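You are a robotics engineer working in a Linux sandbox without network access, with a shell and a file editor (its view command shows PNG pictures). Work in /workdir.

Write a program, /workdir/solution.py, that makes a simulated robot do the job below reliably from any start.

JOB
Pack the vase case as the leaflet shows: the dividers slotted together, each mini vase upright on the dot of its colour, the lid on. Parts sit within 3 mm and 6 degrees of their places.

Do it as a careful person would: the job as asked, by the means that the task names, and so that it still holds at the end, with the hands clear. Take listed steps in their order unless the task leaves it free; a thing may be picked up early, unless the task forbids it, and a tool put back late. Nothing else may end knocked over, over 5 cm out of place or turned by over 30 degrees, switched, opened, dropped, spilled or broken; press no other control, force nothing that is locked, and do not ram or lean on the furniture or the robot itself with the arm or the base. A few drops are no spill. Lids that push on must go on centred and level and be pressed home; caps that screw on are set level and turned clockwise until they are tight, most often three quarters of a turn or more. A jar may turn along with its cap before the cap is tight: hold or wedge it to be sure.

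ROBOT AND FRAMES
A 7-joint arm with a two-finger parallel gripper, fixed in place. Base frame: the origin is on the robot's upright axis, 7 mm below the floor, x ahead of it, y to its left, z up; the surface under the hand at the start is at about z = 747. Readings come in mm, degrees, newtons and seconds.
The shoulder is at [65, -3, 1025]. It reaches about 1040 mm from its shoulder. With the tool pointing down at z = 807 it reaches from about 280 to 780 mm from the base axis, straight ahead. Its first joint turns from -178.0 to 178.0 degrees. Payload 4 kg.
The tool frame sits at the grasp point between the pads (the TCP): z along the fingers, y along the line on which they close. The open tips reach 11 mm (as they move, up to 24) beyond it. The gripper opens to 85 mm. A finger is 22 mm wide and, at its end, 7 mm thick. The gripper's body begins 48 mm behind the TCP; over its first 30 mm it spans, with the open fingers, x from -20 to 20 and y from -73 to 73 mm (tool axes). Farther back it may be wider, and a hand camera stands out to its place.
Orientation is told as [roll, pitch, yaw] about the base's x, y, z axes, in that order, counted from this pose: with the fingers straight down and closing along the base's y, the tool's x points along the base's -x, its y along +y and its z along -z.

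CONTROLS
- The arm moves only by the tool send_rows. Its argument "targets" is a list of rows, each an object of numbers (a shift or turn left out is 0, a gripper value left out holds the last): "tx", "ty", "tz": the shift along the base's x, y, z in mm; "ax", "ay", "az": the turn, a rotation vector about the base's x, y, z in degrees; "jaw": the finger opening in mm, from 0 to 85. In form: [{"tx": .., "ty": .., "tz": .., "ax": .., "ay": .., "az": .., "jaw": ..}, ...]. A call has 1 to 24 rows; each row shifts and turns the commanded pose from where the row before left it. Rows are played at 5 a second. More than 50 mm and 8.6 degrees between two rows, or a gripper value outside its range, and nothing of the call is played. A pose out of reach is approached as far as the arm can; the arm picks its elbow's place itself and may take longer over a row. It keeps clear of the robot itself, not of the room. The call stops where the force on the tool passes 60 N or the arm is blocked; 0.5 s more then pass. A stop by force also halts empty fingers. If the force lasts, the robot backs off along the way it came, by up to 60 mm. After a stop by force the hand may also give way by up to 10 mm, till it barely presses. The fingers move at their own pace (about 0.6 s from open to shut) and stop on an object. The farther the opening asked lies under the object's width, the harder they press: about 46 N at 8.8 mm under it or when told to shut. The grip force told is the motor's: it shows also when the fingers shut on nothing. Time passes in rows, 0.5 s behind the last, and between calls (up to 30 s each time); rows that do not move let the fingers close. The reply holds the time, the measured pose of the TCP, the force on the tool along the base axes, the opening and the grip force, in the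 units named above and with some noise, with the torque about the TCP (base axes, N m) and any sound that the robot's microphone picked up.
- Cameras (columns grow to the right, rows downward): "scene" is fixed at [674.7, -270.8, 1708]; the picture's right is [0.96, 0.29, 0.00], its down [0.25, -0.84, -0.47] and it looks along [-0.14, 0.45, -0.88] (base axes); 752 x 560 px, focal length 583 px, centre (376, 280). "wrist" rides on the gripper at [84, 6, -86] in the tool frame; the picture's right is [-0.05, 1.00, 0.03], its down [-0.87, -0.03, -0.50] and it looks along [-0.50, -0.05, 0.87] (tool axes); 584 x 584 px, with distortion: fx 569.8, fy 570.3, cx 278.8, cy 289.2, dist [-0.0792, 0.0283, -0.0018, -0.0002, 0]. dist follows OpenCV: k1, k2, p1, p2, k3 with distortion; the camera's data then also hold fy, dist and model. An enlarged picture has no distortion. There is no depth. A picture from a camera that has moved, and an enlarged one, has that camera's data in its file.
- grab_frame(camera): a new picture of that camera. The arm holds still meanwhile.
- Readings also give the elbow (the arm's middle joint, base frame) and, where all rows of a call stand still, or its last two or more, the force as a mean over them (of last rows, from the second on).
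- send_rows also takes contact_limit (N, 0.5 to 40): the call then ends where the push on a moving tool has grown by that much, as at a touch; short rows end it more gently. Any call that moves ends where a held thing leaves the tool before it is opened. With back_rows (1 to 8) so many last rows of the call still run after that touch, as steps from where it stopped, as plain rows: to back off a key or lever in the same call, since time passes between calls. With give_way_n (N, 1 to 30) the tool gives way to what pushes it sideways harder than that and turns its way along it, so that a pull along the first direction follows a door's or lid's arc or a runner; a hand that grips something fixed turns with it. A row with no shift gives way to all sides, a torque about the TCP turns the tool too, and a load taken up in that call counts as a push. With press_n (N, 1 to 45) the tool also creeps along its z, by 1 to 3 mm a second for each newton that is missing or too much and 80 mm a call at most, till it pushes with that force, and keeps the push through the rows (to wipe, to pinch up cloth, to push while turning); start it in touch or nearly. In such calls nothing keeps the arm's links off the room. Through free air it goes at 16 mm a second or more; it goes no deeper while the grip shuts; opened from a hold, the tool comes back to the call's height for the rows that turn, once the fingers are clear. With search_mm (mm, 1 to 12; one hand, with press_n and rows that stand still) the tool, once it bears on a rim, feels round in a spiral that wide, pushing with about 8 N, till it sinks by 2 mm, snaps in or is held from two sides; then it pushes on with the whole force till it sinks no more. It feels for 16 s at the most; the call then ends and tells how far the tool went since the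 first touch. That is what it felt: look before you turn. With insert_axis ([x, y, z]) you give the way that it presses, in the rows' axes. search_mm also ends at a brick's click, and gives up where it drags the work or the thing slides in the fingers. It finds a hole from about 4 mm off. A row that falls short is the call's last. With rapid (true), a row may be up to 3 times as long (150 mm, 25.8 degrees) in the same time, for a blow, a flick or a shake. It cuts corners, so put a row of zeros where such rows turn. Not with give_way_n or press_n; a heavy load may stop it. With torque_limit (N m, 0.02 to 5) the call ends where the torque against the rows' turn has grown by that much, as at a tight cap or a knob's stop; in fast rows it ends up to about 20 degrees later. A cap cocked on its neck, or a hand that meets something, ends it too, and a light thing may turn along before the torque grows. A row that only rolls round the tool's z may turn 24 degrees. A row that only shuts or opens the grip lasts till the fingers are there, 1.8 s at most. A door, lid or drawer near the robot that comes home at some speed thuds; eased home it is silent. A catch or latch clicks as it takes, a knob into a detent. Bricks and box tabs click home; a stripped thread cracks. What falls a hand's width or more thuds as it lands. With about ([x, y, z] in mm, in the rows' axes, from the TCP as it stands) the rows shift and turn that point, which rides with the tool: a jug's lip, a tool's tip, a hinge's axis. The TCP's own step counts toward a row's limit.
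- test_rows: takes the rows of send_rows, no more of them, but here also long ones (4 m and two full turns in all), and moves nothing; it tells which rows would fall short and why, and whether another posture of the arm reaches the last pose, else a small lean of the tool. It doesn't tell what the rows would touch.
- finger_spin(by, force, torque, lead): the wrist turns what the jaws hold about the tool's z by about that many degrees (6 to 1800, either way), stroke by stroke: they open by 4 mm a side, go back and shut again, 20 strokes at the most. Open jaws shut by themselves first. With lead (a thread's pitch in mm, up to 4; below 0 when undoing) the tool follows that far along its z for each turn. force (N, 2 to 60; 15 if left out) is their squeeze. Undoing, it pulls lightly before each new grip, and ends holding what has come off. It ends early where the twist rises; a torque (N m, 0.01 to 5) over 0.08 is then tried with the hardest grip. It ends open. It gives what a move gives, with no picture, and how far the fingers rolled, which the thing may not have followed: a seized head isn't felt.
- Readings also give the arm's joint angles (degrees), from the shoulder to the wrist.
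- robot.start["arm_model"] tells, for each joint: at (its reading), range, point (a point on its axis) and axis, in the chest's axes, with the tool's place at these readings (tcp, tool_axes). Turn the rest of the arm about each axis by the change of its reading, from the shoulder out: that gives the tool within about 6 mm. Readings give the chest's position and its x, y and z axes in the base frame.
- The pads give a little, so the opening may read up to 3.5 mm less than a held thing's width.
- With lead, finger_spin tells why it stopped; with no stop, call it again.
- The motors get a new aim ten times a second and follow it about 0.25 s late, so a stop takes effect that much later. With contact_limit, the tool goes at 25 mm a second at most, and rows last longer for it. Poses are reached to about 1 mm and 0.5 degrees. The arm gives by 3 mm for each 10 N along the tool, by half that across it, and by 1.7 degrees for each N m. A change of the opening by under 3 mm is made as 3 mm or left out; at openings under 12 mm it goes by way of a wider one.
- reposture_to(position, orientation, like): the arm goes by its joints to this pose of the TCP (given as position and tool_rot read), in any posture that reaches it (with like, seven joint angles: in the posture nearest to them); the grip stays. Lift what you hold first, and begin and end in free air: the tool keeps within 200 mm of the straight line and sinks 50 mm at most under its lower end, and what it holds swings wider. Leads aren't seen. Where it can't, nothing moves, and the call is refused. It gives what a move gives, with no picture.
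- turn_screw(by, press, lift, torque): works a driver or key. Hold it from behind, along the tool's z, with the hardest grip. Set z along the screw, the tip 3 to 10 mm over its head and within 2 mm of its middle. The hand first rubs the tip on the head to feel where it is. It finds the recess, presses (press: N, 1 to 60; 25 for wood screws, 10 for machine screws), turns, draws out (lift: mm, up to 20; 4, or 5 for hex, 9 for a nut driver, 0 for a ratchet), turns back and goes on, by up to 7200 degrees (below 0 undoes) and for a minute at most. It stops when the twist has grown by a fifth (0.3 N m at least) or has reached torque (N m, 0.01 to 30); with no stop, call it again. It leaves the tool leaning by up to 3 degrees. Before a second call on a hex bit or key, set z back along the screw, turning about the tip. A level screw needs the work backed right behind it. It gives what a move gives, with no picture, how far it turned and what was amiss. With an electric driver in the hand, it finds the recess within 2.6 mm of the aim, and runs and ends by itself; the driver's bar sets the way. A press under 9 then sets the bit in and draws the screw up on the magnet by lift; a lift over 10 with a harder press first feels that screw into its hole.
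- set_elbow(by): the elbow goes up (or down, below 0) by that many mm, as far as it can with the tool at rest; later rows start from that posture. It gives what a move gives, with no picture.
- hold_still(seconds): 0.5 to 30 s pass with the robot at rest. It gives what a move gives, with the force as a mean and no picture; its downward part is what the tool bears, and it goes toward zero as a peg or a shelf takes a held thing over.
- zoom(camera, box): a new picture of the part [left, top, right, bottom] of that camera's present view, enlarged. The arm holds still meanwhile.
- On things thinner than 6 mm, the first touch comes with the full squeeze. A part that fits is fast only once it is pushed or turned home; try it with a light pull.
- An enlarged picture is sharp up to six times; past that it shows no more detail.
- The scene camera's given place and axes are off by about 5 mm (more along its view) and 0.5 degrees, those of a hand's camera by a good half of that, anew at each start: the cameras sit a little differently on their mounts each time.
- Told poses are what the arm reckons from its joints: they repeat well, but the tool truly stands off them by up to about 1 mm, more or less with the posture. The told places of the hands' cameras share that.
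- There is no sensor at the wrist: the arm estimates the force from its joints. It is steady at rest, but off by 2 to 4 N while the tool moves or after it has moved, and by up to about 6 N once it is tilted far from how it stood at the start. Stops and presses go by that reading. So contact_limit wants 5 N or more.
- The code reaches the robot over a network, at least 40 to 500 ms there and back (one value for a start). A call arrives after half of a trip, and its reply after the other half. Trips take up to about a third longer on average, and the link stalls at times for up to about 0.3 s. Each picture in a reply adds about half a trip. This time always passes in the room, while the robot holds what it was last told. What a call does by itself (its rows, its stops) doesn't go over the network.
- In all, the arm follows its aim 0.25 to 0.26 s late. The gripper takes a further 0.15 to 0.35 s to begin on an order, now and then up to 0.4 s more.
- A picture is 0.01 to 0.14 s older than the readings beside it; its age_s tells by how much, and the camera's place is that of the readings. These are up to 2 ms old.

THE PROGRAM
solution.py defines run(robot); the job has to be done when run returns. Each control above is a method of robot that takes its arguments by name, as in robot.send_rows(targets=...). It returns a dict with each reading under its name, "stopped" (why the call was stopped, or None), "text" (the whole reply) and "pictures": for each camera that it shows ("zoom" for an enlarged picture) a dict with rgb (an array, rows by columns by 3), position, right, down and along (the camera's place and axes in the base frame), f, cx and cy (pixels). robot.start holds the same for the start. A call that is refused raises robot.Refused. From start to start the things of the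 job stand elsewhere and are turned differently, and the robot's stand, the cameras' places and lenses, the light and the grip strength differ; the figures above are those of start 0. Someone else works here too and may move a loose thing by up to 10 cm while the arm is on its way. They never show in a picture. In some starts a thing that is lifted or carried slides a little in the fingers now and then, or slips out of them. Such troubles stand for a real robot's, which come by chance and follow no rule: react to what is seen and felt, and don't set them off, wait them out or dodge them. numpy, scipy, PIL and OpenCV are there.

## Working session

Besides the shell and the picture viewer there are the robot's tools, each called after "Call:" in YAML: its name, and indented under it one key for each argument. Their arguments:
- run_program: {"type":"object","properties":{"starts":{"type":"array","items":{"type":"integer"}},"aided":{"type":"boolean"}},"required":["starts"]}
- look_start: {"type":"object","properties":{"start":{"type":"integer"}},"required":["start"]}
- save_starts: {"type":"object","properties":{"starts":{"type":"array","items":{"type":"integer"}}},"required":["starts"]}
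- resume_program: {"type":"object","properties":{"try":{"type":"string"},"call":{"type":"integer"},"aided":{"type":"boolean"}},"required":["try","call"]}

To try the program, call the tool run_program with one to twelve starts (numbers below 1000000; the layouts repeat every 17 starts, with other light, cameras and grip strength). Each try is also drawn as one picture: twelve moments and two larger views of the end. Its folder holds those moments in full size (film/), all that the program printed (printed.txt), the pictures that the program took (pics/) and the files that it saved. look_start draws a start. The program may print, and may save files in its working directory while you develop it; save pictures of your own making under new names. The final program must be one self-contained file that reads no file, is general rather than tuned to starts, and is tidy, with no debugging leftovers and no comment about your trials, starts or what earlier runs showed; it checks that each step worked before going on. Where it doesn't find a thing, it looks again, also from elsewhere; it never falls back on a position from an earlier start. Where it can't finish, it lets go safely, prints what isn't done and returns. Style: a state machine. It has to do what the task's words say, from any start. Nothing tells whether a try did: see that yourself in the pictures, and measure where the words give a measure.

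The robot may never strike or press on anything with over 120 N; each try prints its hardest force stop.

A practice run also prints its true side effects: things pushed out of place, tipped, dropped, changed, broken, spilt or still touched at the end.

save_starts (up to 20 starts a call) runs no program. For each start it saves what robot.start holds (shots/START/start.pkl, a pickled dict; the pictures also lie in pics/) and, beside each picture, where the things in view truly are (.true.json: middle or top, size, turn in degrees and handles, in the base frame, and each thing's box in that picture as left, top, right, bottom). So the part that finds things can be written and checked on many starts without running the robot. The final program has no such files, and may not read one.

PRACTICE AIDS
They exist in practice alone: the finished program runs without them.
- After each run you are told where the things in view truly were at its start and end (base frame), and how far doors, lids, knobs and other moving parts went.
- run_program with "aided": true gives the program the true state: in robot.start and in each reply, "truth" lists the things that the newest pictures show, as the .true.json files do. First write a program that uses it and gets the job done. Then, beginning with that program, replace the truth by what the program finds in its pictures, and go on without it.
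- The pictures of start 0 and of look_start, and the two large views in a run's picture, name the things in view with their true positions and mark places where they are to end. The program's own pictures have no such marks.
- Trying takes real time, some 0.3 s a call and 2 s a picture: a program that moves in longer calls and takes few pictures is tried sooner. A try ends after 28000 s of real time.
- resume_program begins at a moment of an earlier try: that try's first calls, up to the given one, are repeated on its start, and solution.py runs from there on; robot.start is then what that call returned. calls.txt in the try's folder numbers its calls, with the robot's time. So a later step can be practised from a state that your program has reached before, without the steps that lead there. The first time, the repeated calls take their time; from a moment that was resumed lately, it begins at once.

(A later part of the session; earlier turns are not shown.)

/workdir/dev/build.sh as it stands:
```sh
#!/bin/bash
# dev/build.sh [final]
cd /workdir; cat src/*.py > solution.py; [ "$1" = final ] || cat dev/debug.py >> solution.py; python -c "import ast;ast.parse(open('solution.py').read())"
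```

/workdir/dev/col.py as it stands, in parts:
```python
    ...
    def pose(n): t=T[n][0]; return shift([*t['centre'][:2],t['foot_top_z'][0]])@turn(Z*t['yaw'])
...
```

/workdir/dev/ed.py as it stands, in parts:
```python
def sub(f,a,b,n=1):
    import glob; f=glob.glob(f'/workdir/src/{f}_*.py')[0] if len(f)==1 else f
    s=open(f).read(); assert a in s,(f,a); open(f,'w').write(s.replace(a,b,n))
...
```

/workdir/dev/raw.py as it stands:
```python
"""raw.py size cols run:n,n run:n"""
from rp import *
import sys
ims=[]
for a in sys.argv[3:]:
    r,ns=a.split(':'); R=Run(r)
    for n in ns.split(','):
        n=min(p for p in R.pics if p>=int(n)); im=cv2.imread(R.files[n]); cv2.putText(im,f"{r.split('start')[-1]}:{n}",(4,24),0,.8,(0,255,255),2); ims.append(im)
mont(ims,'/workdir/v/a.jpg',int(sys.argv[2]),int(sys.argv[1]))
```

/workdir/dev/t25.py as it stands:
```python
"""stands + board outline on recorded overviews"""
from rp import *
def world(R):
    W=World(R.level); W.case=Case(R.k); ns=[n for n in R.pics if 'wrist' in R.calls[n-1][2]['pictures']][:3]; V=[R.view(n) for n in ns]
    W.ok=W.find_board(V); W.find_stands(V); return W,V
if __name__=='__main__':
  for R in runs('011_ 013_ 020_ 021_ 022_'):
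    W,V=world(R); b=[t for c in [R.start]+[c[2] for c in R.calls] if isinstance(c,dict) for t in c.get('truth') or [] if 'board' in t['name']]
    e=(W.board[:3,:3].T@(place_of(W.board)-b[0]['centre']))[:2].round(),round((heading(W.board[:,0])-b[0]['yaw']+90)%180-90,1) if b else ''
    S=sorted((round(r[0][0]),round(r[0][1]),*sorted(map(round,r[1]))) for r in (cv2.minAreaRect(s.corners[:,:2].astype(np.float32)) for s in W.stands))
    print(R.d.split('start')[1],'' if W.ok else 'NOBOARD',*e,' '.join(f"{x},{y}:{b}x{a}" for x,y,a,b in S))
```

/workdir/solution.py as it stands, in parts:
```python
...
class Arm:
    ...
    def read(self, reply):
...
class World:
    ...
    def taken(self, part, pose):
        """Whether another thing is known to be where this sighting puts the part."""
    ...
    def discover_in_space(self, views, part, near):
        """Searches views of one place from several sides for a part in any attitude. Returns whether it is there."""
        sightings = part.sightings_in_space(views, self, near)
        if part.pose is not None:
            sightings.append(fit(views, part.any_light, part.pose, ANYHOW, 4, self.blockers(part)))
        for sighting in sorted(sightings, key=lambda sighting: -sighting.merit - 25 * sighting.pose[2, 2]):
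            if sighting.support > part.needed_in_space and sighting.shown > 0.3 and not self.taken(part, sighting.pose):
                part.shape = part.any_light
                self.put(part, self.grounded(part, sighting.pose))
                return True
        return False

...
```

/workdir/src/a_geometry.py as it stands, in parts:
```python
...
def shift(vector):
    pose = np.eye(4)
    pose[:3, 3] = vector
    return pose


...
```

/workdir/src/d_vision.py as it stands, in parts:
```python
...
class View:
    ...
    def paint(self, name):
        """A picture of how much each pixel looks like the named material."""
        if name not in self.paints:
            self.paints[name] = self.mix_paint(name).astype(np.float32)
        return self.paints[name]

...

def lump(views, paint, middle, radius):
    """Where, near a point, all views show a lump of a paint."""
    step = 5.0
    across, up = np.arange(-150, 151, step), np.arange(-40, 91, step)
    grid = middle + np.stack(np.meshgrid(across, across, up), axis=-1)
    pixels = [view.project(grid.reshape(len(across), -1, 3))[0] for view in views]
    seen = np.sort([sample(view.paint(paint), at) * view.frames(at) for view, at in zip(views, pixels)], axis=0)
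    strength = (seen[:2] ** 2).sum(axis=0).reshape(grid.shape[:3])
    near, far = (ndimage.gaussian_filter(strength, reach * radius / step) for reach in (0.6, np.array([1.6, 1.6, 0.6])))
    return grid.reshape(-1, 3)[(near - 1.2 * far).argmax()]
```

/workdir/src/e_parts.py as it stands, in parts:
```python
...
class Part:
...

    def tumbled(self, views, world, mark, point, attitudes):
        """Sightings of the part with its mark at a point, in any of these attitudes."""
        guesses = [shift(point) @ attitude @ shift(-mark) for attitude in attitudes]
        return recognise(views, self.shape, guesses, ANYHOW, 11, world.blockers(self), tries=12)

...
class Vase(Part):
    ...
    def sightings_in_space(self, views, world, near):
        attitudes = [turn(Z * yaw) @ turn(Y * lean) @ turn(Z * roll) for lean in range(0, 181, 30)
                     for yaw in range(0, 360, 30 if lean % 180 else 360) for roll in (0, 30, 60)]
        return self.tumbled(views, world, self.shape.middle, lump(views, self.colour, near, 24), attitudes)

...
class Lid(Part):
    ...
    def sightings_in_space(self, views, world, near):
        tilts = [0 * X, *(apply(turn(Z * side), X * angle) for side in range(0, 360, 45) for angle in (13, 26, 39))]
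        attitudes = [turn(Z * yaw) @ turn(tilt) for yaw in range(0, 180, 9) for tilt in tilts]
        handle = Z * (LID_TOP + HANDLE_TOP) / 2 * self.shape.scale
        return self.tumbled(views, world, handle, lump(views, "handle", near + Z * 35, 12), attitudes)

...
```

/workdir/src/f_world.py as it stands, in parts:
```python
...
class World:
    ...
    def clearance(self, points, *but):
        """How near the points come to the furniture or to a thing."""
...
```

```bash
cd /workdir && cat src/h_packer.py
```

```text
# ----------------------------------------------------------- state machine

MAX_SETBACKS = 20  # for each part, and for the survey
MAX_JAMS = 3  # setbacks in one hold, after which the part is put down and taken anew
# Where the camera aims beside the case, and from what distance, side and slant.
CALIBRATION_VIEWS = (((0, 0, 0), 220, -110, 25), ((0, 0, 0), 300, -50, 40), ((90, 0, 0), 330, 0, 20),
                     ((-90, 0, 0), 330, 0, 20), ((0, 0, 0), 200, 0, 0), ((0, 90, 0), 330, 0, 20),
                     ((0, -90, 0), 330, 0, 20), ((0, 0, 0), 215, 50, 38), ((0, 0, 0), 220, 110, 20))
STUDY_VIEWS = ((-90, 25), (0, 35), (90, 25), (0, 0))  # side and slant


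class State(Enum):
    SURVEY = auto()
    CALIBRATE = auto()
    CHOOSE = auto()
    FIND = auto()
    GRASP = auto()
    PUSH = auto()
    CARRY = auto()
    SEAT = auto()
    RELEASE = auto()
    CHECK = auto()
    RECOVER = auto()
    GIVE_UP = auto()
    DONE = auto()


class Packer:
    """Each state is a method of its name that returns the next state, or raises Trouble."""

    def __init__(self, robot):
        self.robot = robot
        self.arm = Arm(robot)
        self.world = World(TABLE_HEIGHT + BOARD_THICKNESS)
        self.planner = Planner(self.arm, self.world)
        self.mount = inverse(self.arm.pose) @ View(robot.start["pictures"]["wrist"]).told
        self.correction = np.eye(4)
        self.overview = []
        self.part, self.plan = None, None
        self.studied = False  # whether the part's pose is known from several sides
        self.in_hand = None  # the held part in the tool frame
        self.setbacks, self.jams = collections.Counter(), 0

    def run(self):
        state = State.SURVEY
        while state is not State.DONE:
            if self.setbacks[self.part] >= MAX_SETBACKS + 2 * MAX_JAMS * bool(self.world.held):
                state = State.GIVE_UP
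            try:
                state = getattr(self, state.name.lower())()
            except (Trouble, self.robot.Refused) as trouble:
                print(f"{state.name}: {trouble}")
                self.setbacks[self.part] += 1
                state = State.RECOVER

    # Moving and looking

    def travel(self, goal):
        points = hand_points(round(self.arm.jaw))
        if self.world.held:
            points = np.vstack([points, apply(self.in_hand, self.part.shape.skin)])
        nearby = max(gap(self.arm.aim, goal)) < 12
        self.arm.move(*([goal] if nearby else self.planner.route(goal, points)), stride=25 if self.world.held else 45)

    def look(self):
        view = View(self.robot.grab_frame(camera="wrist")["pictures"]["wrist"], self.correction)
        self.arm.pose = view.told @ inverse(self.mount)
        view.hand = [(solid, self.arm.pose) for solid in hand_solids(self.arm.opening)[:6]]
        if self.world.held:
            self.watch_load(view)
        return view

    def look_at(self, target, distance, side, slant):
        self.travel(self.planner.viewpoint(self.mount, target, distance, side, slant))
        if not self.world.held and self.arm.jaw < WIDE_OPEN:
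            self.arm.set_jaw(WIDE_OPEN)
        return self.look()

    def watch_load(self, view):
        """Measures how the part sits in the fingers."""
        part, tool = self.part, self.arm.pose
        squash = 1 - self.arm.opening / self.plan.grasp.width
        sighting = part.refit_held(view, tool, self.in_hand, squash, self.world.blockers(part))
        if sighting.support > part.needed - 0.15:
            self.in_hand = inverse(tool) @ sighting.pose
        part.pose = tool @ self.in_hand
        view.hand += [(solid, part.pose) for solid in part.shape.opaque]

    def stations(self):
        return [apply(self.world.board, X * share * self.world.board_half[0]) for share in (-0.8, 0, 0.8)]

    def sweep(self, side=0):
        """Overlapping views of the whole board and its surroundings."""
        return [self.look_at(station, 500, side, 10) for station in self.stations()]

    def search(self, part):
        """Looks for a part where it was, around there, and then everywhere, from changing sides."""
        for side in (0, 70, -70):
            nearby = [] if part.pose is None else [place_of(part.pose) * [1, 1, 0] + Z * self.world.level]
            views = [self.look_at(spot, 400, side, 20) for spot in nearby] + self.sweep(side)
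            for view in views:
                self.world.review(view, but=part)
            if self.world.discover(views, part) or any(self.world.follow(view, part) for view in views):
                return
        part.missing = True
        raise Trouble(f"the {part.name} is not to be seen")

    def take_stock(self, but=None):
        """Finds the board and all loose things in the overview; the dividers last, for the lid's edges resemble them."""
        self.world.find_board(self.overview)
        self.world.find_stands(self.overview)
        loose = [part for part in self.world.loose() if part is not but]
        for part in sorted(loose, key=lambda part: isinstance(part, Divider)):
            self.world.locate(self.overview, part)

    def inspect(self, part, around=0):
        """Takes a close look at a part, after searching for it if need be."""
        for change in (around, around + 60):
            if part.missing:
                self.search(part)
            target = part.shape.centre(part.pose)
            side = part.best_side(heading(target - self.arm.shoulder)) + change
            view = self.look_at(target, 190 + 1.4 * part.shape.radius, side, part.best_slant)
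            self.world.review(view, but=part)
            if self.world.locate([view], part):
                return view
            part.missing = True
        raise Trouble(f"the {part.name} is not clear to see")

    def study(self, part, places):
        """Looks at each place from all round, for a part that may have fallen. Returns whether it was found."""
        for place in places:
            near = place * [1, 1, 0] + Z * (self.world.level + 20)
            views = [self.look_at(near, 230 + part.shape.radius + 60 * (len(places) > 1), *wish) for wish in STUDY_VIEWS]
            self.world.review(views[-1], but=part)
            self.world.find_stands(self.overview + views)
            if self.world.discover_in_space(views, part, near):
                return True
        return False

    # States

    def survey(self):
        """Finds the board, looking around for it if need be, and the case on the board."""
        views = []
        for bearing in (0, 35, 70, -35, -70, None):
            views.append(View(self.robot.grab_frame(camera="scene")["pictures"]["scene"]))
            if self.world.find_board(views):
                break
            if bearing is None:
                raise Trouble("the board is not to be seen")
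            views.append(self.look_at(apply(turn(Z * bearing), [600, 0, TABLE_HEIGHT]), 550, 0, 10))
        self.overview = self.sweep(side=30 * (self.setbacks[None] % 3))
        if not self.world.discover(self.overview, self.world.case):
            raise Trouble("the case is not to be seen")
        return State.CALIBRATE

    def calibrate(self):
        """Views the case from all round, to learn its size and height and how the camera sits."""
        world, shots = self.world, []
        for beside, *wish in CALIBRATION_VIEWS:
            view = self.look_at(place_of(world.case.pose) + beside, *wish)
            for rough in world.case.sightings(view, world)[:1]:
                sighting = fit([view], world.case.shape, rough.pose, UNSURE, 3)
                if sighting.support > world.case.needed:
                    shots.append((view, sighting))
        if len(shots) < 6:
            raise Trouble("the case is not clear to see")
        correction, pose, scale, error = calibrate(shots, world.case)
        if error > 0.8:
            raise Trouble("the views of the case do not agree")
        self.correction = correction
        for view in [*self.overview, shots[0][0]]:
            view.pose = view.told @ correction
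        world.unpack_kit(shots[0][0], pose, scale)
        self.take_stock()
        return State.CHOOSE

    def choose(self):
        """The next part of the leaflet, unless a later one has fallen into the case."""
        world, loose = self.world, self.world.loose()
        fallen = [part for part in loose if world.over_case(part) and not world.nearly_seated(part)]
        self.part = next(iter(fallen[::-1] + loose), None)
        return State.FIND if self.part else State.DONE

    def find(self):
        """Looks at the part; after a setback from all round, and after repeated ones at everything."""
        world, part, setbacks = self.world, self.part, self.setbacks[self.part]
        places = [part.shape.centre(part.pose)] if world.over_case(part) or setbacks and part.pose is not None else []
        if setbacks % 3 == 2:
            self.inspect(world.case)
            self.overview = self.sweep()
            self.take_stock(but=part)
            places += self.stations()
        self.studied = self.study(part, places) or world.nearly_seated(part)
        if not self.studied:
            self.inspect(part)
        self.arm.raise_elbow()
        return State.GRASP

    def grasp(self):
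        arm, world, part = self.arm, self.world, self.part
        self.plan = self.planner.choose(part)
        if not self.plan:
            if isinstance(part, Divider):
                return State.PUSH
            raise Trouble(f"the hand has no room to take the {part.name}")
        grasp, planned = self.plan.grasp, part.pose
        arm.jaw = grasp.opened
        self.travel(grasp.at(planned) @ shift(-Z * STANDOFF))
        if self.studied:
            world.review(self.look())
        else:
            part.missing = not world.confirm(self.look(), part)
        if part.missing or max(gap(part.pose, planned)) > 8:
            part.distrust(grasp, 10)
            raise Trouble(f"the {part.name} is no longer where it was")
        tool = grasp.at(part.pose)
        arm.move(tool @ shift(-Z * (STANDOFF - 5)))
        if arm.feel(tool, stride=3) and gap(arm.pose, tool)[0] > 2:
            part.distrust(grasp, 100)
            raise Trouble(f"the fingers met something on their way to the {part.name}")
        if arm.strength > grasp.bears:
            arm.close_lightly(grasp.width)
        else:
            arm.set_jaw(grasp.shut)
        if not arm.holds(grasp.width):
            part.distrust(grasp, 30)
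            raise Trouble(f"the fingers missed the {part.name}")
        world.held, self.in_hand, self.jams = part, inverse(grasp.tool), 0
        if world.nearly_seated(part) and not part.fallen:
            return State.SEAT
        part.fallen = False
        arm.move(shift(Z * 20) @ arm.aim, stride=5)
        return State.CARRY

    def push(self):
        """A fallen divider cannot be pinched off the board, so it is pushed to the board's edge."""
        arm, part = self.arm, self.part
        way = self.planner.shove(part)
        arm.jaw = 0
        self.travel(shift(Z * STANDOFF) @ way[0])
        arm.feel(shift(Z * 5) @ way[0], stride=3)
        arm.feel(shift(-Z * 3) @ way[0], stride=1)
        ground = arm.pose[2, 3] - way[0][2, 3]
        if ground > 2:
            raise Trouble(f"the fingers met something beside the {part.name}")
        arm.play([shift(Z * (ground - 0.8)) @ tool for tool in way], contact_limit=9)
        part.pose = shift(-Z * ground) @ arm.pose @ inverse(way[1]) @ part.pose
        arm.move(shift(unit(place_of(way[-2]) - place_of(way[-1])) * 3) @ arm.aim, shift(Z * STANDOFF) @ arm.aim, stride=8)
        self.setbacks[part] += 1
        return State.FIND

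    def goal(self):
        """The tool pose that puts the held part where it is to go."""
        if self.plan.final:
            self.plan.goal = self.part.shape.twin_near(self.world.seat_of(self.part), self.plan.goal)
        return self.plan.goal @ inverse(self.in_hand)

    def height(self):
        """How far the held part is above its goal."""
        return (self.arm.pose @ self.in_hand)[2, 3] - self.plan.goal[2, 3]

    def sight_goal(self, view):
        """Finds the case in the view. Returns how far aside and askew the held part is."""
        case = self.world.case
        if self.plan.final and not self.world.confirm(view, case):
            case.missing = True
            raise Trouble("the case is no longer where it was")
        self.goal()
        offset = place_of(self.part.pose) - place_of(self.plan.goal)
        return norm(offset[:2]), gap(self.part.pose, self.plan.goal)[1]

    def gauge_divider(self):
        """Holds the divider's tip in front of a dot, where it shows clearly, to see whether it has slid."""
        case, part = self.world.case, self.part
        for _ in range(3):
            tool = shift(Z * part.hover) @ self.goal()
            eye, tip = place_of(tool @ self.mount @ self.correction), apply(tool, part.tip(self.in_hand))
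            dots = apply(case.pose, CELLS * case.shape.scale)
            ways = dots - (eye + (tip - eye) * (dots[0, 2] - eye[2]) / (tip[2] - eye[2]))
            nearest, before = norm(ways, axis=1).argmin(), case.pose
            self.travel(shift(ways[nearest]) @ tool)
            view = self.look()
            self.sight_goal(view)
            if max(gap(case.pose, before)) < 3:
                slide = part.slide(view, self.arm.pose, self.in_hand, case.colours[nearest])
                self.in_hand = shift(X * slide) @ self.in_hand
                if abs(slide) < 4:
                    return
        raise Trouble(f"the {part.name} does not keep still in the fingers")

    def carry(self):
        """Brings the part over its goal, and looks until part and case are in line."""
        part = self.part
        if self.world.case.missing:
            self.inspect(self.world.case)
        for _ in range(5):
            if not self.workable():
                self.replan()
            if isinstance(part, Divider) and self.plan.final:
                self.gauge_divider()
            self.travel(shift(Z * part.hover) @ self.goal())
            if max(self.sight_goal(self.look())) < 3 and self.workable():
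                return State.SEAT
        raise Trouble(f"the {part.name} does not come to rest over its place")

    def workable(self):
        """Whether the goal is still worth trying, and the hand has room there the way the part now sits in it."""
        if self.plan.final and self.jams >= MAX_JAMS:
            return False
        return self.planner.strain(self.goal(), self.plan.grasp.width, self.part, least_room=-1) < math.inf

    def replan(self):
        grasp = replace(self.plan.grasp, tool=inverse(self.in_hand))
        plan = self.planner.deliver(self.part, [(0, grasp)], direct=self.plan.final and self.jams < MAX_JAMS)
        if not plan:
            raise Trouble(f"the hand has no room to put down the {self.part.name}")
        self.plan = plan

    def seat(self):
        """Lowers the part. Where it lands on an edge, it is rubbed till it drops in."""
        arm, part = self.arm, self.part
        for _ in range(3):
            arm.move(shift(Z * min(self.height() + 2, part.hover - 4)) @ self.goal(), stride=2)
            self.lower()
            if self.height() > part.entered:
                self.rub(1 + 0.3 * min(self.setbacks[part], 6))
                self.lower()
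            if not self.plan.final:
                return State.RELEASE
            view = self.look()
            if self.height() > part.entered:
                raise Trouble(f"the {part.name} does not go down")
            if isinstance(part, Vase):
                self.stand_load(view)
            aside, askew = self.sight_goal(view)
            if aside < part.tolerance and askew < 3.5:
                if part.press:
                    arm.feel(shift(-Z * 8) @ arm.aim, limit=part.press, stride=0.7)
                return State.RELEASE
        raise Trouble(f"the {part.name} does not line up with its place")

    def lower(self):
        """Goes down to the goal, and a little beyond, till the arm gives under the part."""
        arm = self.arm
        for depth in (1, 2.5, 4, 5.5):
            if arm.feel(shift(-Z * depth) @ self.goal(), stride=1.5) or arm.pose[2, 3] > arm.aim[2, 3] + 0.7:
                return

    def stand_load(self, view):
        """One view leaves open how far away the held part is, but now it is known to stand on its seat."""
        ray = self.part.shape.centre(self.part.pose) - view.eye
        self.part.pose = shift(-ray * self.height() / ray[2]) @ self.part.pose
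        self.in_hand = inverse(self.arm.pose) @ self.part.pose

    def rub(self, width):
        touching = shift(Z * (self.height() - 1.2)) @ self.plan.goal
        self.arm.play([touching @ displacement(width * step) @ inverse(self.in_hand) for step in self.part.rubbing()])

    def release(self):
        arm, part = self.arm, self.part
        part.pose, part.packed, self.world.held = arm.pose @ self.in_hand, self.plan.final, None
        self.setbacks[part] += not self.plan.final
        arm.play([shift(Z * (arm.pose[2, 3] - arm.aim[2, 3] - 0.3)) @ arm.aim])
        arm.set_jaw(self.plan.grasp.loose)
        arm.move(arm.aim @ shift(-Z * STANDOFF), stride=8)
        return State.CHECK

    def check(self):
        """Looks over what is packed; at parts in doubt from two more sides.

        The part just put in must sit with some margin, and one that fell in is always taken anew.
        """
        world, part = self.world, self.part
        doubtful = [other for other in ([part] if isinstance(part, Lid) else world.parts) if other.packed]
        shares = {part: 0 if part.fallen else min(0.75 + 0.07 * self.setbacks[part], 1)}
        measured = collections.Counter()
        for around in (0, 70, -70):
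            if doubtful:
                view = self.inspect(world.case, around)
                seen = [other for other in doubtful if world.measure_seated(view, other)]
                measured.update(seen)
                doubtful = [other for other in doubtful if other not in seen or not world.seated(other, shares.get(other, 1))]
        wrong = [other for other in doubtful if measured[other] > 1 or isinstance(other, type(part))]
        for other in wrong:
            other.packed, other.missing = False, not measured[other]
        world.case.fill([other for other in world.parts if other.packed and isinstance(other, Vase)])
        if wrong:
            raise Trouble(f"the {wrong[0].name} does not sit right")
        return State.CHOOSE

    def recover(self):
        """Backs off, with the part if it is still in the fingers."""
        arm, world, part = self.arm, self.world, self.part
        arm.set_jaw(arm.jaw)
        if world.held and not arm.holds(self.plan.grasp.width):
            part.pose, part.missing, world.held = arm.pose @ self.in_hand, True, None
            part.packed, part.fallen = world.over_case(part), True
        if self.plan and not world.held:
            arm.set_jaw(max(arm.jaw, self.plan.grasp.loose))
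        arm.move(arm.drawn_in(shift(Z * 30) @ arm.aim if world.held else arm.aim @ shift(-Z * 30)), stride=8)
        if world.held:
            self.jams += 1
            return State.CARRY
        if part and part.packed:
            return State.CHECK
        return State.CHOOSE if world.parts else State.SURVEY

    def give_up(self):
        """Sets down what is in the fingers, takes the hand away, and tells what is not done."""
        arm = self.arm
        with contextlib.suppress(Trouble, self.robot.Refused):
            if self.world.held:
                arm.feel(shift(Z * (self.world.level - arm.aim[2, 3])) @ arm.aim, stride=2)
                self.plan.final = False
                self.release()
            arm.move(arm.drawn_in(shift(Z * 80) @ arm.aim), stride=15)
        print("Not done:", ", ".join(part.name for part in self.world.loose()) or "the survey or the last check")
        return State.DONE


def run(robot):
    Packer(robot).run()
```

```bash
cd /workdir && cat dev/debug.py dev/x2.py dev/t34.py dev/summ.py; cat dev/tr.sh dev/seg.sh; grep -n "" runs/035_start145/log.txt | tail -60 | cut -c1-170
```

```text
# ================= dev only =================
import pickle, time, traceback, sys, io
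np.set_printoptions(suppress=True, precision=2, linewidth=200)
LOG = open("log.txt", "w")
def log(*a):
    print(*a, file=LOG); LOG.flush()
_print = print
def print(*a, **k):
    if "file" in k or not str(a[0]).split(":")[0].isupper(): _print(*[str(x)[:400] for x in a], **k)
class Spy:
    def __init__(s, robot):
        s.robot, s.start, s.Refused, s.calls, s.truth, s.npic = robot, robot.start, robot.Refused, [], None, 0
    def __getattr__(s, name):
        def call(**k):
            try: r = getattr(s.robot, name)(**k)
            except s.Refused as e:
                s.calls.append((name, k, str(e))); log("   REFUSED", name, e); raise
            if r.get("pictures"): s.npic += 1; s.truth = r.get("truth")
            q = dict(r); q["pictures"] = {c: {a: b for a, b in p.items() if a != "rgb"} for c, p in (r.get("pictures") or {}).items()}
            s.calls.append((name, k, q))
            if name in ("grab_frame", "zoom"): log(f"   #{len(s.calls)} pic {s.npic}")
            else: log(f"   #{len(s.calls)} {name} n={len(k.get('targets', []))} lim={k.get('contact_limit')} t={r.get('t')} p={r.get('position')} r={r.get('tool_rot')} F={r.get('contact_force')} w={r.get('gripper_width')} {r.get('finger_force')}N", r["stopped"] or "", r.get("heard") or "")
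            return r
        return call
def truth_of(spy, part):
    T = collections.defaultdict(list)
    for t in spy.truth or []: T[t["name"]].append(t)
    key = {"case": "vase case", "lid": "lid"}.get(part.name, " ".join(part.name.split()[-2:-1]))
    ts = [t for k, tt in T.items() for t in tt if key in k and "board" not in k and (part.name != "case" or k == "vase case")]
    return min(ts, key=lambda t: norm(part.shape.centre(part.pose) - t["centre"])) if ts and part.pose is not None else None
def versus(spy, part):
    t = truth_of(spy, part)
    if not t: return ""
    n = 360 / len(part.shape.symmetries)
    return f"ERR {part.shape.centre(part.pose) - t['centre']} yaw {(heading(part.pose[:, 0]) - t['yaw'] + n / 2) % n - n / 2:.1f} lean {lean_of(part.pose):.1f}/{t['tilt']}"
_fit, _cal, FITS, LAST = fit, calibrate, [], [0, 0]
def fit(view, shape, guess, *a, **k):
    s = _fit(view, shape, guess, *a, **k); who = sys._getframe(1).f_code.co_name
    LAST[0] = max(LAST[0], s.support)
    if who not in ("<genexpr>", "recognise", "<listcomp>", "measure_seated", "settled"):
        d = inverse(guess) @ s.pose
        W = PACKER.world; name = next((p.name for p in W.parts if p.shape is shape), "case")
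        FITS.append(dict(n=len(PACKER.robot.calls), who=who, name=name, guess=guess, pose=s.pose, sup=s.support, shown=s.shown))
        log(f"      fit {who} {shape.groups[0].paint} sup {s.support:.2f} shown {s.shown:.2f} n {len(s.match.points)} d {place_of(d)} {turn_of(d)}")
    return s
def calibrate(*a):
    r = _cal(*a); log("CAL", place_of(r[0]), turn_of(r[0]), place_of(r[1]), round(lean_of(r[1]), 2), r[2:]); return r
def run(robot):
    spy = Spy(robot); P = Packer(spy); t0 = time.process_time(); globals()["PACKER"] = P
    def wrapstate(name):
        f = getattr(P, name)
        def g():
            log(f"{name.upper()} {P.part.name if P.part else ''} cpu {time.process_time() - t0:.0f}")
            try: return f()
            except Trouble as e:
                log(f"  TROUBLE #{len(spy.calls)} {name}:", str(e)[:90]); raise
            finally:
                if name in ("find", "carry", "check") and P.part.pose is not None: log("  =", P.part.name, place_of(P.part.pose), versus(spy, P.part))
                if name in ("calibrate", "carry", "check") and P.world.case.pose is not None: log("  = case", place_of(P.world.case.pose), versus(spy, P.world.case))
                if name == "grasp" and P.plan and P.plan is not LAST[1]: LAST[1] = P.plan; log("  plan", place_of(P.plan.grasp.tool), f"pitch {angle_between(P.plan.grasp.tool[:3, 2], -Z):.0f}", f"w {P.plan.grasp.width:.1f} bank {P.plan.grasp.bank}", P.plan.final, place_of(P.plan.goal))
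                if name == "seat": d = inverse(P.plan.goal) @ P.arm.pose @ P.in_hand; log("  seated", place_of(d), turn_of(d))
        setattr(P, name, g)
    wl, sr = P.watch_load, P.world.measure_seated
    def watch_load(view):
        before = P.in_hand; wl(view); part = P.part; t = truth_of(spy, part); tool = P.arm.pose
        m = Match(view, part.shape, part.pose, 1, []) if 0 else None
        nominal = part.shape.centre(inverse(P.plan.grasp.tool)); d = P.in_hand @ P.plan.grasp.tool
        FITS.append(dict(n=len(spy.calls), who="load", name=part.name, guess=tool @ before, pose=part.pose, sup=LAST[0], shown=0))
        log("      load", part.name.split()[0], "est", part.shape.centre(P.in_hand) - nominal, turn_of(d), f"sup {LAST[0]:.2f}", *(("true", apply(inverse(tool), t["centre"]) - nominal, t["tilt"], f"/{lean_of(part.pose):.1f}") if t else ()), "KEPT" if before is P.in_hand else "")
    def sits_right(view, part):
        LAST[0] = 0; r = sr(view, part); FITS.append(dict(n=len(spy.calls), who="sits", name=part.name, guess=part.pose, pose=part.pose, sup=LAST[0], shown=r))
        d = inverse(part.shape.twin_near(P.world.seat_of(part), part.pose)) @ part.pose; log("      sits", part.name.split()[0], r and ('ok' if P.world.seated(part) else 'OFF'), f"{LAST[0]:.2f}", place_of(d).round(1), turn_of(d).round(1)); return r
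    P.watch_load = lambda view: (LAST.__setitem__(0, 0), watch_load(view)); P.world.measure_seated = sits_right
    for cls in (Part,):
        def refit(part, view, world, fo=cls.__dict__["refit"]):
            g = part.pose; s = fo(part, view, world); d = inverse(g) @ s.pose; who = sys._getframe(1).f_code.co_name
            if who == "refit": return s
            FITS.append(dict(n=len(spy.calls), who="follow", name=part.name, guess=g, pose=s.pose, sup=s.support, shown=s.shown))
            if who != "review" or s.support < part.needed: log(f"      {who} {part.name.split()[0]} sup {s.support:.2f} shown {s.shown:.2f} d {place_of(d).round(1)} {turn_of(d).round(1)}")
            return s
        cls.refit = refit
    dis = P.world.discover_in_space
    def discover_in_space(views, part, near):
        LAST[0] = 0; r = dis(views, part, near); log("      study", part.name, r, f"{LAST[0]:.2f}"); return r
    P.world.discover_in_space = discover_in_space
    def slide(part, *a, f=Divider.slide):
        r = f(part, *a); log(f"      gauge {r:.1f} {a[-1]}"); return r
    Divider.slide = slide
    for st in State:
        if st is not State.DONE: wrapstate(st.name.lower())
    try: P.run()
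    except Exception: log(traceback.format_exc()); print(traceback.format_exc()[-400:])
    finally:
        st = dict(robot.start); st["pictures"] = {c: {a: b for a, b in p.items() if a != "rgb"} for c, p in st["pictures"].items()}
        pickle.dump((st, spy.calls), open("calls.pkl", "wb")); pickle.dump(FITS, open("fits.pkl", "wb"))

class Packer(Packer):
    def carry(self):
        part,arm,W=self.part,self.arm,self.world
        if not hasattr(self,'rng'): self.rng=np.random.default_rng(int(abs(W.case.pose[0,3])*1000)); self.had=set()
        rng=self.rng; first=part not in self.had; self.had.add(part)
        if not first or rng.random()>{Divider:.7,Vase:.4,Lid:1}[type(part)]: return super().carry()
        pts=np.vstack([hand_points(round(arm.jaw)),apply(self.in_hand,part.shape.skin)])
        way=self.planner.route(shift(Z*part.hover)@self.goal(),pts); line=arm.line(way[0],way[2],5)
        s=1-rng.random()**1.6; tool=line[min(int(s*len(line)),len(line)-1)]@turn(rng.normal(0,2,3))
        if isinstance(part,Divider) and rng.random()<.6: tool=shift(Z*5)@tool@turn(X*rng.choice([-12,12]))
        arm.move(way[0],way[1],tool,stride=25); jaw=arm.jaw; arm.set_jaw(jaw+22); arm.set_jaw(jaw)
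        log('DROP',part.name,len(self.robot.calls),place_of(arm.pose@self.in_hand))
        raise Trouble(f"DROP {part.name} {s:.2f}")
"""replay a study: t34.py run npacked name firstcall [firstcall..]"""
from t31 import *
for n0 in sys.argv[4:]:
    R,P,W,V=load(sys.argv[1],int(sys.argv[2]),int(n0)); v=[p for p in W.parts if sys.argv[3] in p.name][0]; v.missing=True
    t=max((t for t in V[-1].truth if (v.name.split()*2)[-2] in t['name']),key=lambda t:t['tilt']); t0=time.time(); near=np.array([*t['centre'][:2],W.level+20])
    S=v.sightings_in_space(V,W,near); print(t['centre'],t['tilt'],f'{time.time()-t0:.0f}s',[(round(float(s.support),2),int(s.merit),round(lean_of(s.pose)),round(norm(v.shape.centre(s.pose)-t['centre']))) for s in sorted(S,key=lambda s:-s.merit)[:5]])
"""summ.py run-number: verdict from the last truth (aided) + troubles"""
import sys,glob,re,pickle,numpy as np,itertools
for d in sorted(glob.glob(f'/workdir/runs/{sys.argv[1]}_start*'),key=lambda d:int(d.split('start')[-1])):
    log=open(d+'/log.txt').read(); tr=re.findall(r'TROUBLE (#\d+) (\w+): (.*)',log)
    def short(m): return re.sub(r'the arm did not arrive: (stopped in row \d+: )?','',m).replace('the ','').replace(' vase','').replace(' divider','')[:44]
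    out=[f"{g[0][0]} {k[0]}:{k[1]}"+(f" x{len(g)}" if len(g)>1 else '') for k,g in ((k,list(g)) for k,g in itertools.groupby(tr,key=lambda t:(t[1],short(t[2]))))]
    sl=[]
    for m in re.finditer(r'#(\d+) pic \d+\n\s+load (\w+) est \[(.*?)\] \[(.*?)\] sup (\S+)(?: true \[(.*?)\] (\d+) /(\S+))?',log):
        e=np.array(m[3].split(),float); t=np.array(m[6].split(),float) if m[6] else e
        if np.abs(t).max()>2.5 or np.abs(t-e).max()>2.2 or (m[7] and abs(float(m[7])-float(m[8]))>2.5): sl.append(f"#{m[1]} {m[2]} e{e.round().astype(int)} t{t.round().astype(int)} {m[7] or ''}/{m[8] or ''}")
    print(d.split('/')[-1],'lid' if 'CHOOSE lid' in log else 'NOT DONE','CRASH' if 'Traceback' in log else '','heard:'+','.join(re.findall(r"N .*\['(\w+)",log)) if "['" in log else '','; '.join(out[:7]))
    if sl: print('      slides:','; '.join(sl[:4]),len(sl))
#!/bin/bash
# tr.sh run [from] [n]
sed -n "/^   #${2:-1} /,\$p" /workdir/runs/$1/log.txt | awk '/^[A-Z]+ /{st=$1} /TROUBLE|^      study.*False|^  plan/{print} /^  = / && st=="FIND"{print}' | sed 's/  */ /g; s/\[ /[/g; s/ \]/]/g; s/the //g; s/ divider//; s/ short//; s/TROUBLE //; s/\([0-9]\)\.[0-9]*/\1/g; s/arm did not arrive: //' | cut -c1-95 | head -${3:-40}
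#!/bin/bash
# seg.sh run from to
sed -n "/^   #$2 /,/^   #$3 /p" /workdir/runs/$1/log.txt | grep -v "fit settled" | sed 's/  */ /g; s/send_rows //; s/lim=None //; s/ t=[0-9.]*//; s/, / /g; s/stopped in row/STOP/; s/the force on the tool changed.*/force/' | cut -c1-${4:-150}
4039:      locate lid sup 0.54 shown 0.23 d [10.6 14.2  0.2] [ -0.1   0.2 -10. ]
4040:      discover lid sup 0.69 shown 0.17 d [-1.   0.5 -0. ] [-0.   0.  -0.8]
4041:      discover lid sup 0.40 shown 0.18 d [ 0.  0. -0.] [-0. -0. -0.]
4042:      discover lid sup 0.48 shown 0.16 d [ 0. -0.  0.] [-0. -0.  0.]
4043:      discover lid sup 0.00 shown 0.00 d [-0.  0.  0.] [ 0. -0.  0.]
4044:      discover lid sup 0.45 shown 0.13 d [-0.  -0.1  0. ] [0.  0.  0.1]
4045:      discover lid sup 0.33 shown 0.03 d [ 1.9 -6.8  0. ] [0.  0.  3.8]
4046:   #1620 send_rows n=12 lim=None t=3560.6 p=[565.2, 311.4, 1149.3] r=[-0.9, 13.3, -153.2] F=[1.4, -2.8, -0.8] w=24.1 0.2N  
4047:   #1621 pic 629
4048:      locate lid sup 0.36 shown 0.44 d [-8.4 -2.2  0.1] [ 0.  -0.   2.5]
4049:      discover lid sup 0.52 shown 0.34 d [-0.  -4.9  0. ] [ 0.  -0.   0.1]
4050:      discover lid sup 0.52 shown 0.34 d [-0.  -4.8  0. ] [ 0. -0. -0.]
4051:      discover lid sup 0.15 shown 0.19 d [-5.8  3.7 -0. ] [-0.   0.  -4.7]
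4052:      discover lid sup 0.33 shown 0.52 d [-0.3  0.   0. ] [-0.  -0.   0.4]
4053:      discover lid sup 0.30 shown 0.53 d [-2.5 -0.3  0. ] [ 0.  -0.   4.5]
4054:   #1622 send_rows n=11 lim=None t=3564.9 p=[715.2, 40.4, 1149.5] r=[-1.9, 23.3, 178.3] F=[0.2, -3.5, -1.9] w=24.1 0.1N  
4055:   #1623 pic 630
4056:      locate lid sup 0.00 shown 0.00 d [-0.  0.  0.] [0. 0. 0.]
4057:      discover lid sup 0.26 shown 0.54 d [ 0.  0. -0.] [ 0.  0. -0.]
4058:   #1624 send_rows n=20 lim=None t=3570.4 p=[360.1, 387.7, 1045.1] r=[0.1, 3.6, -69.4] F=[2.4, -2.7, -2.9] w=24.1 0.1N  
4059:   #1625 pic 631
4060:      locate lid sup 0.19 shown 0.80 d [-5.6 -4.   0. ] [ 0. -0.  1.]
4061:   #1626 send_rows n=9 lim=None t=3573.6 p=[313.2, 575.5, 1150.0] r=[-0.8, 13.5, -70.8] F=[2.0, -2.1, 0.2] w=24.1 0.1N  
4062:   #1627 pic 632
4063:      locate lid sup 0.14 shown 0.53 d [ 5.3 -8.2 -0.1] [-0.   0.2 -6.8]
4064:      discover lid sup 0.23 shown 0.34 d [ 0.1 -0.   0. ] [ 0. -0.  0.]
4065:      discover lid sup 0.23 shown 0.34 d [ 0. -0.  0.] [ 0. -0.  0.]
4066:      discover lid sup 0.35 shown 0.36 d [1.1 0.1 0. ] [-0.   0.   1.2]
4067:      discover lid sup 0.50 shown 0.23 d [-3.2 -0.8 -0. ] [-0.  -0.   4.4]
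4068:   #1628 send_rows n=12 lim=None t=3577.9 p=[534.4, 323.6, 1149.7] r=[-0.9, 13.4, -83.3] F=[-1.7, -1.4, -2.2] w=24.1 0.1N  
4069:   #1629 pic 633
4070:      locate lid sup 0.21 shown 0.91 d [ 1.4  4.1 -0. ] [-0.  -0.   0.7]
4071:      discover lid sup 0.31 shown 0.51 d [-1.9  0.4 -0. ] [ 0. -0.  2.]
4072:   #1630 send_rows n=13 lim=None t=3582.0 p=[729.9, 9.7, 1148.6] r=[-2.0, 23.4, -132.0] F=[0.3, -0.9, -2.0] w=24.1 0.1N  
4073:   #1631 pic 634
4074:      locate lid sup 0.00 shown 0.00 d [-0.  0.  0.] [0. 0. 0.]
4075:      discover lid sup 0.23 shown 0.38 d [ 5.  0. -0.] [ 0.  -0.   0.1]
4076:   #1632 send_rows n=16 lim=None t=3586.4 p=[444.4, 307.7, 1044.9] r=[-0.1, 3.6, 150.5] F=[0.1, -3.4, -1.8] w=24.1 0.0N  
4077:   #1633 pic 635
4078:      locate lid sup 0.16 shown 0.79 d [-7.4 -0.2  0. ] [ 0.  -0.1  2.5]
4079:      discover lid sup 0.31 shown 0.27 d [-6.   3.5 -0. ] [ 0.  -0.  -1.6]
4080:      discover lid sup 0.37 shown 0.29 d [-3.6  1.1 -0. ] [ 0.  -0.  -1.7]
4081:      discover lid sup 0.23 shown 0.76 d [-0.   0.2 -0. ] [ 0.   0.  -0.2]
4082:      discover lid sup 0.23 shown 0.70 d [-0.8 -5.2  0. ] [ 0.  -0.   1.4]
4083:   #1634 send_rows n=11 lim=None t=3590.8 p=[354.2, 558.1, 1149.7] r=[-0.8, 13.4, -170.9] F=[0.4, -3.0, -4.2] w=24.1 0.2N  
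4084:   #1635 pic 636
4085:      locate lid sup 0.36 shown 0.36 d [6.3 1.1 0.1] [-0.   0.2 -8.2]
4086:      discover lid sup 0.26 shown 0.72 d [-0.  -0.1  0. ] [ 0. -0. -0.]
4087:   #1636 send_rows n=12 lim=None t=3594.7 p=[563.6, 278.1, 1149.5] r=[-0.9, 13.4, 136.5] F=[1.4, -1.4, -2.5] w=24.1 0.1N  
4088:   #1637 pic 637
4089:      locate lid sup 0.17 shown 0.48 d [-0.6 -2.5  0.1] [ 0.  -0.1  2.5]
4090:   #1638 send_rows n=10 lim=None t=3598.5 p=[720.9, 60.2, 1148.2] r=[-1.7, 23.3, 148.1] F=[1.4, -3.3, -1.5] w=24.1 0.0N  
4091:   #1639 pic 638
4092:      locate lid sup 0.00 shown 0.00 d [-0.  0.  0.] [0. 0. 0.]
4093:      discover lid sup 0.33 shown 0.28 d [ 3.4 -0.  -0. ] [-0.  -0.   0.3]
4094:      discover lid sup 0.33 shown 0.28 d [ 2.6 -0.7 -0. ] [-0.  -0.  16.1]
4095:  TROUBLE #1639 find: the lid is not to be seen
4096:  = lid [388.1  331.95 836.2 ] ERR [12.37  5.02 49.87] yaw -2.0 lean 1.3/32
4097:GIVE_UP lid cpu 711
4098:   #1640 send_rows n=6 lim=None t=3601.1 p=[696.0, 58.1, 1228.2] r=[-1.7, 23.3, 148.1] F=[-0.4, -3.4, -0.4] w=24.1 0.0N  
```

```bash
cd /workdir && cat dev/t31.py; sed -n '/DROP lid/,$p' runs/035_start145/log.txt | grep -E "^[A-Z]|pic|study|TROUBLE" | head -50 | tr '\n' ';' | sed 's/  */ /g'
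```

```text
"""replay: world from a recorded run, study views, then plan.  t31.py run npacked firstcall"""
from t25 import *
import sys
class Rb:
    def __init__(s,st): s.start=st
def load(run,N,n0):
    R=Run(run); st=dict(R.start,pictures={'wrist':dict(R.start['pictures']['wrist'],rgb=np.zeros((584,584,3),np.uint8))}); P=Packer(Rb(st)); W=P.world
    W.level=R.level; W.case=Case(R.k); ns=[n for n in R.pics if 'wrist' in R.calls[n-1][2]['pictures'] and n>1]; P.overview=[R.view(n) for n in ns[:3]]; W.find_board(P.overview)
    c=[f for f in R.fits if f['name']=='case' and f['n']<=n0 and f['sup']>.6][-1]; W.unpack_kit(R.view(c['n']),c['pose'],R.k)
    for p in W.parts[:N]: W.put(p,W.seat_of(p)); p.packed=True
    P.take_stock(but=W.parts[N]); return R,P,W,[R.view(n) for n in ns if n>=n0][:4]
if __name__=='__main__':
    R,P,W,V=load(sys.argv[1],int(sys.argv[2]),int(sys.argv[3])); v=W.parts[int(sys.argv[2])]; W.find_stands(P.overview+V)
    t=max((t for t in V[-1].truth if 'divider' in t['name']),key=lambda t:t['tilt']); print(W.discover_in_space(V,v,np.array(t['centre'])),[np.round([*r[0],*r[1]]) for r in (cv2.minAreaRect(s.corners[:,:2].astype(np.float32)) for s in W.stands)])
    loc=lambda:'%d,%d/%d'%(*apply(inverse(W.board),v.shape.centre(v.pose))[:2],heading((inverse(W.board)@v.pose)[:,0])%180)
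    for i in range(6):
        print(loc()); t0=time.time()
        if P.planner.choose(v): print('plan'); break
        way=P.planner.shove(v); q=way[-1]@inverse(way[1])@v.pose; W.put(v,v.shape.resting(turn(Z*heading(q[:,0]))@turn(X*90),v.shape.centre(q)*[1,1,0]+Z*W.level)); print(f'{time.time()-t0:.0f}s',end=' ')
DROP lid 1049 [388.1 331.95 836.2 ]; TROUBLE #1049 carry: DROP lid 0.38;RECOVER lid cpu 451;CHOOSE lid cpu 451;FIND lid cpu 451; #1057 pic 367; #1059 pic 368; #1061 pic 369; #1063 pic 370; study lid False 0.38; #1065 pic 371; #1067 pic 372; #1069 pic 373; #1071 pic 374; #1073 pic 375; #1075 pic 376; #1077 pic 377; #1079 pic 378; #1081 pic 379; #1083 pic 380; #1085 pic 381; #1087 pic 382; TROUBLE #1087 find: the lid is not to be seen;RECOVER lid cpu 466;CHOOSE lid cpu 466;FIND lid cpu 466; #1092 pic 383; #1094 pic 384; #1096 pic 385; #1098 pic 386; #1100 pic 387; #1102 pic 388; #1104 pic 389; #1106 pic 390; study lid False 0.26; #1108 pic 391; #1110 pic 392; #1112 pic 393; #1114 pic 394; study lid False 0.26; #1116 pic 395; #1118 pic 396; #1120 pic 397; #1122 pic 398; study lid False 0.15; #1125 pic 399; #1127 pic 400; #1129 pic 401; #1131 pic 402; study lid False 0.07;
```

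```bash
cd /workdir && dev/build.sh && cd dev && timeout 500 python t34.py 035_start145 9 lid 1057 1100 2>&1 | tail -4; python raw.py 400 4 035_start145:1057,1059,1061,1063
```

```text
[375.0, 327.0, 818.0] 32 11s [(0.17, -122, 21, 146), (0.17, -154, 15, 149), (0.2, -192, 16, 145), (0.09, -199, 15, 145), (0.23, -236, 38, 121)]
[375.0, 327.0, 818.0] 32 10s [(0.43, -6, 30, 142), (0.25, -61, 16, 140), (0.25, -68, 41, 144), (0.23, -103, 41, 144), (0.24, -130, 43, 141)]
```

View /workdir/v/a.jpg

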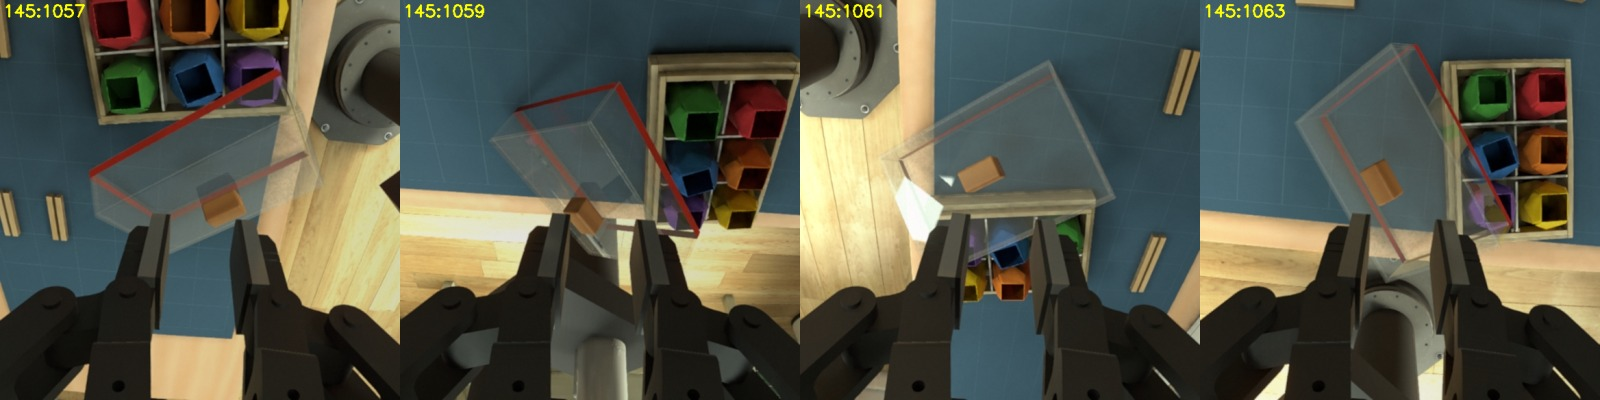

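```bash
cd /workdir/dev && cat ed.py && python - <<'E'
from ed import *
sub('d','''def lump(views, paint, middle, radius):
    """Where, near a point, all views show a lump of a paint."""''','''def lumps(views, paint, middle, radius):
    """Where, near a point, all views show lumps of a paint; the clearest first."""''')
sub('d','''    return grid.reshape(-1, 3)[(near - 1.2 * far).argmax()]
''','''    contrast = near - 1.2 * far
    peaks = (contrast == ndimage.maximum_filter(contrast, round(2 * radius / step))) & (contrast > 0)
    return grid[peaks][np.argsort(-contrast[peaks])]


''')
sub('e','''    def tumbled(self, views, world, mark, point, attitudes):
        """Sightings of the part with its mark at a point, in any of these attitudes."""
        guesses = [shift(point) @ attitude @ shift(-mark) for attitude in attitudes]
''','''    def tumbled(self, views, world, mark, points, attitudes):
        """Sightings of the part in any of these attitudes, with its mark at one of the first free points."""
        free = [point for point in points if world.clearance(point[None], self) > 3]
        guesses = [shift(point) @ attitude @ shift(-mark) for point in free[:2] for attitude in attitudes]
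''')
sub('e','lump(views, self.colour','lumps(views, self.colour')
sub('e','lump(views, "handle"','lumps(views, "handle"')
E
cd ..; tail -c 200 src/d_vision.py | cat -A | tail -5; dev/build.sh; cd dev; timeout 500 python t34.py 035_start145 9 lid 1057 1100 2>&1 | tail -4
```

```text
def sub(f,a,b,n=1):
    import glob; f=glob.glob(f'/workdir/src/{f}_*.py')[0] if len(f)==1 else f
    s=open(f).read(); assert a in s,(f,a); open(f,'w').write(s.replace(a,b,n))
def cut(f,a,b,new):
    import glob; f=glob.glob(f'/workdir/src/{f}_*.py')[0] if len(f)==1 else f
    s=open(f).read(); i=s.index(a); j=s.index(b,i+1) if b else len(s); open(f,'w').write(s[:i]+new+s[j:])
    peaks = (contrast == ndimage.maximum_filter(contrast, round(2 * radius / step))) & (contrast > 0)$
    return grid[peaks][np.argsort(-contrast[peaks])]$
$
$
$
[375.0, 327.0, 818.0] 32 22s [(0.85, 968, 32, 0), (0.85, 968, 32, 0), (0.85, 968, 32, 0), (0.85, 968, 32, 0), (0.85, 968, 32, 0)]
[375.0, 327.0, 818.0] 32 22s [(0.85, 984, 32, 0), (0.85, 982, 32, 0), (0.85, 974, 32, 0), (0.85, 974, 32, 0), (0.85, 974, 32, 0)]
```

```bash
cd /workdir/dev && python - <<'E'
from ed import *
sub('f','''        for sighting in sorted(sightings, key=lambda sighting: -sighting.merit - 25 * sighting.pose[2, 2]):
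            if sighting.support > part.needed_in_space and sighting.shown > 0.3 and not self.taken(part, sighting.pose):
''','''        for sighting in sorted(sightings, key=lambda sighting: -sighting.merit - 25 * sighting.pose[2, 2]):
            needed = part.needed_in_space - 0.03 * sighting.pose[2, 2]  # upright is likelier than upside down
            if sighting.support > needed and sighting.shown > 0.3 and not self.taken(part, sighting.pose):
''')
E
cat > build.sh <<'E'
#!/bin/bash
# dev/build.sh [final]
cd /workdir; python - <<'P'
import glob
open('solution.py','w').write('\n\n\n'.join(open(f).read().strip('\n') for f in sorted(glob.glob('src/*.py')))+'\n')
P
[ "$1" = final ] || cat dev/debug.py >> solution.py; python -c "import ast;ast.parse(open('solution.py').read())"
E
./build.sh; cp -r ../src /tmp/src_bak4
```

```text
(no output)
```

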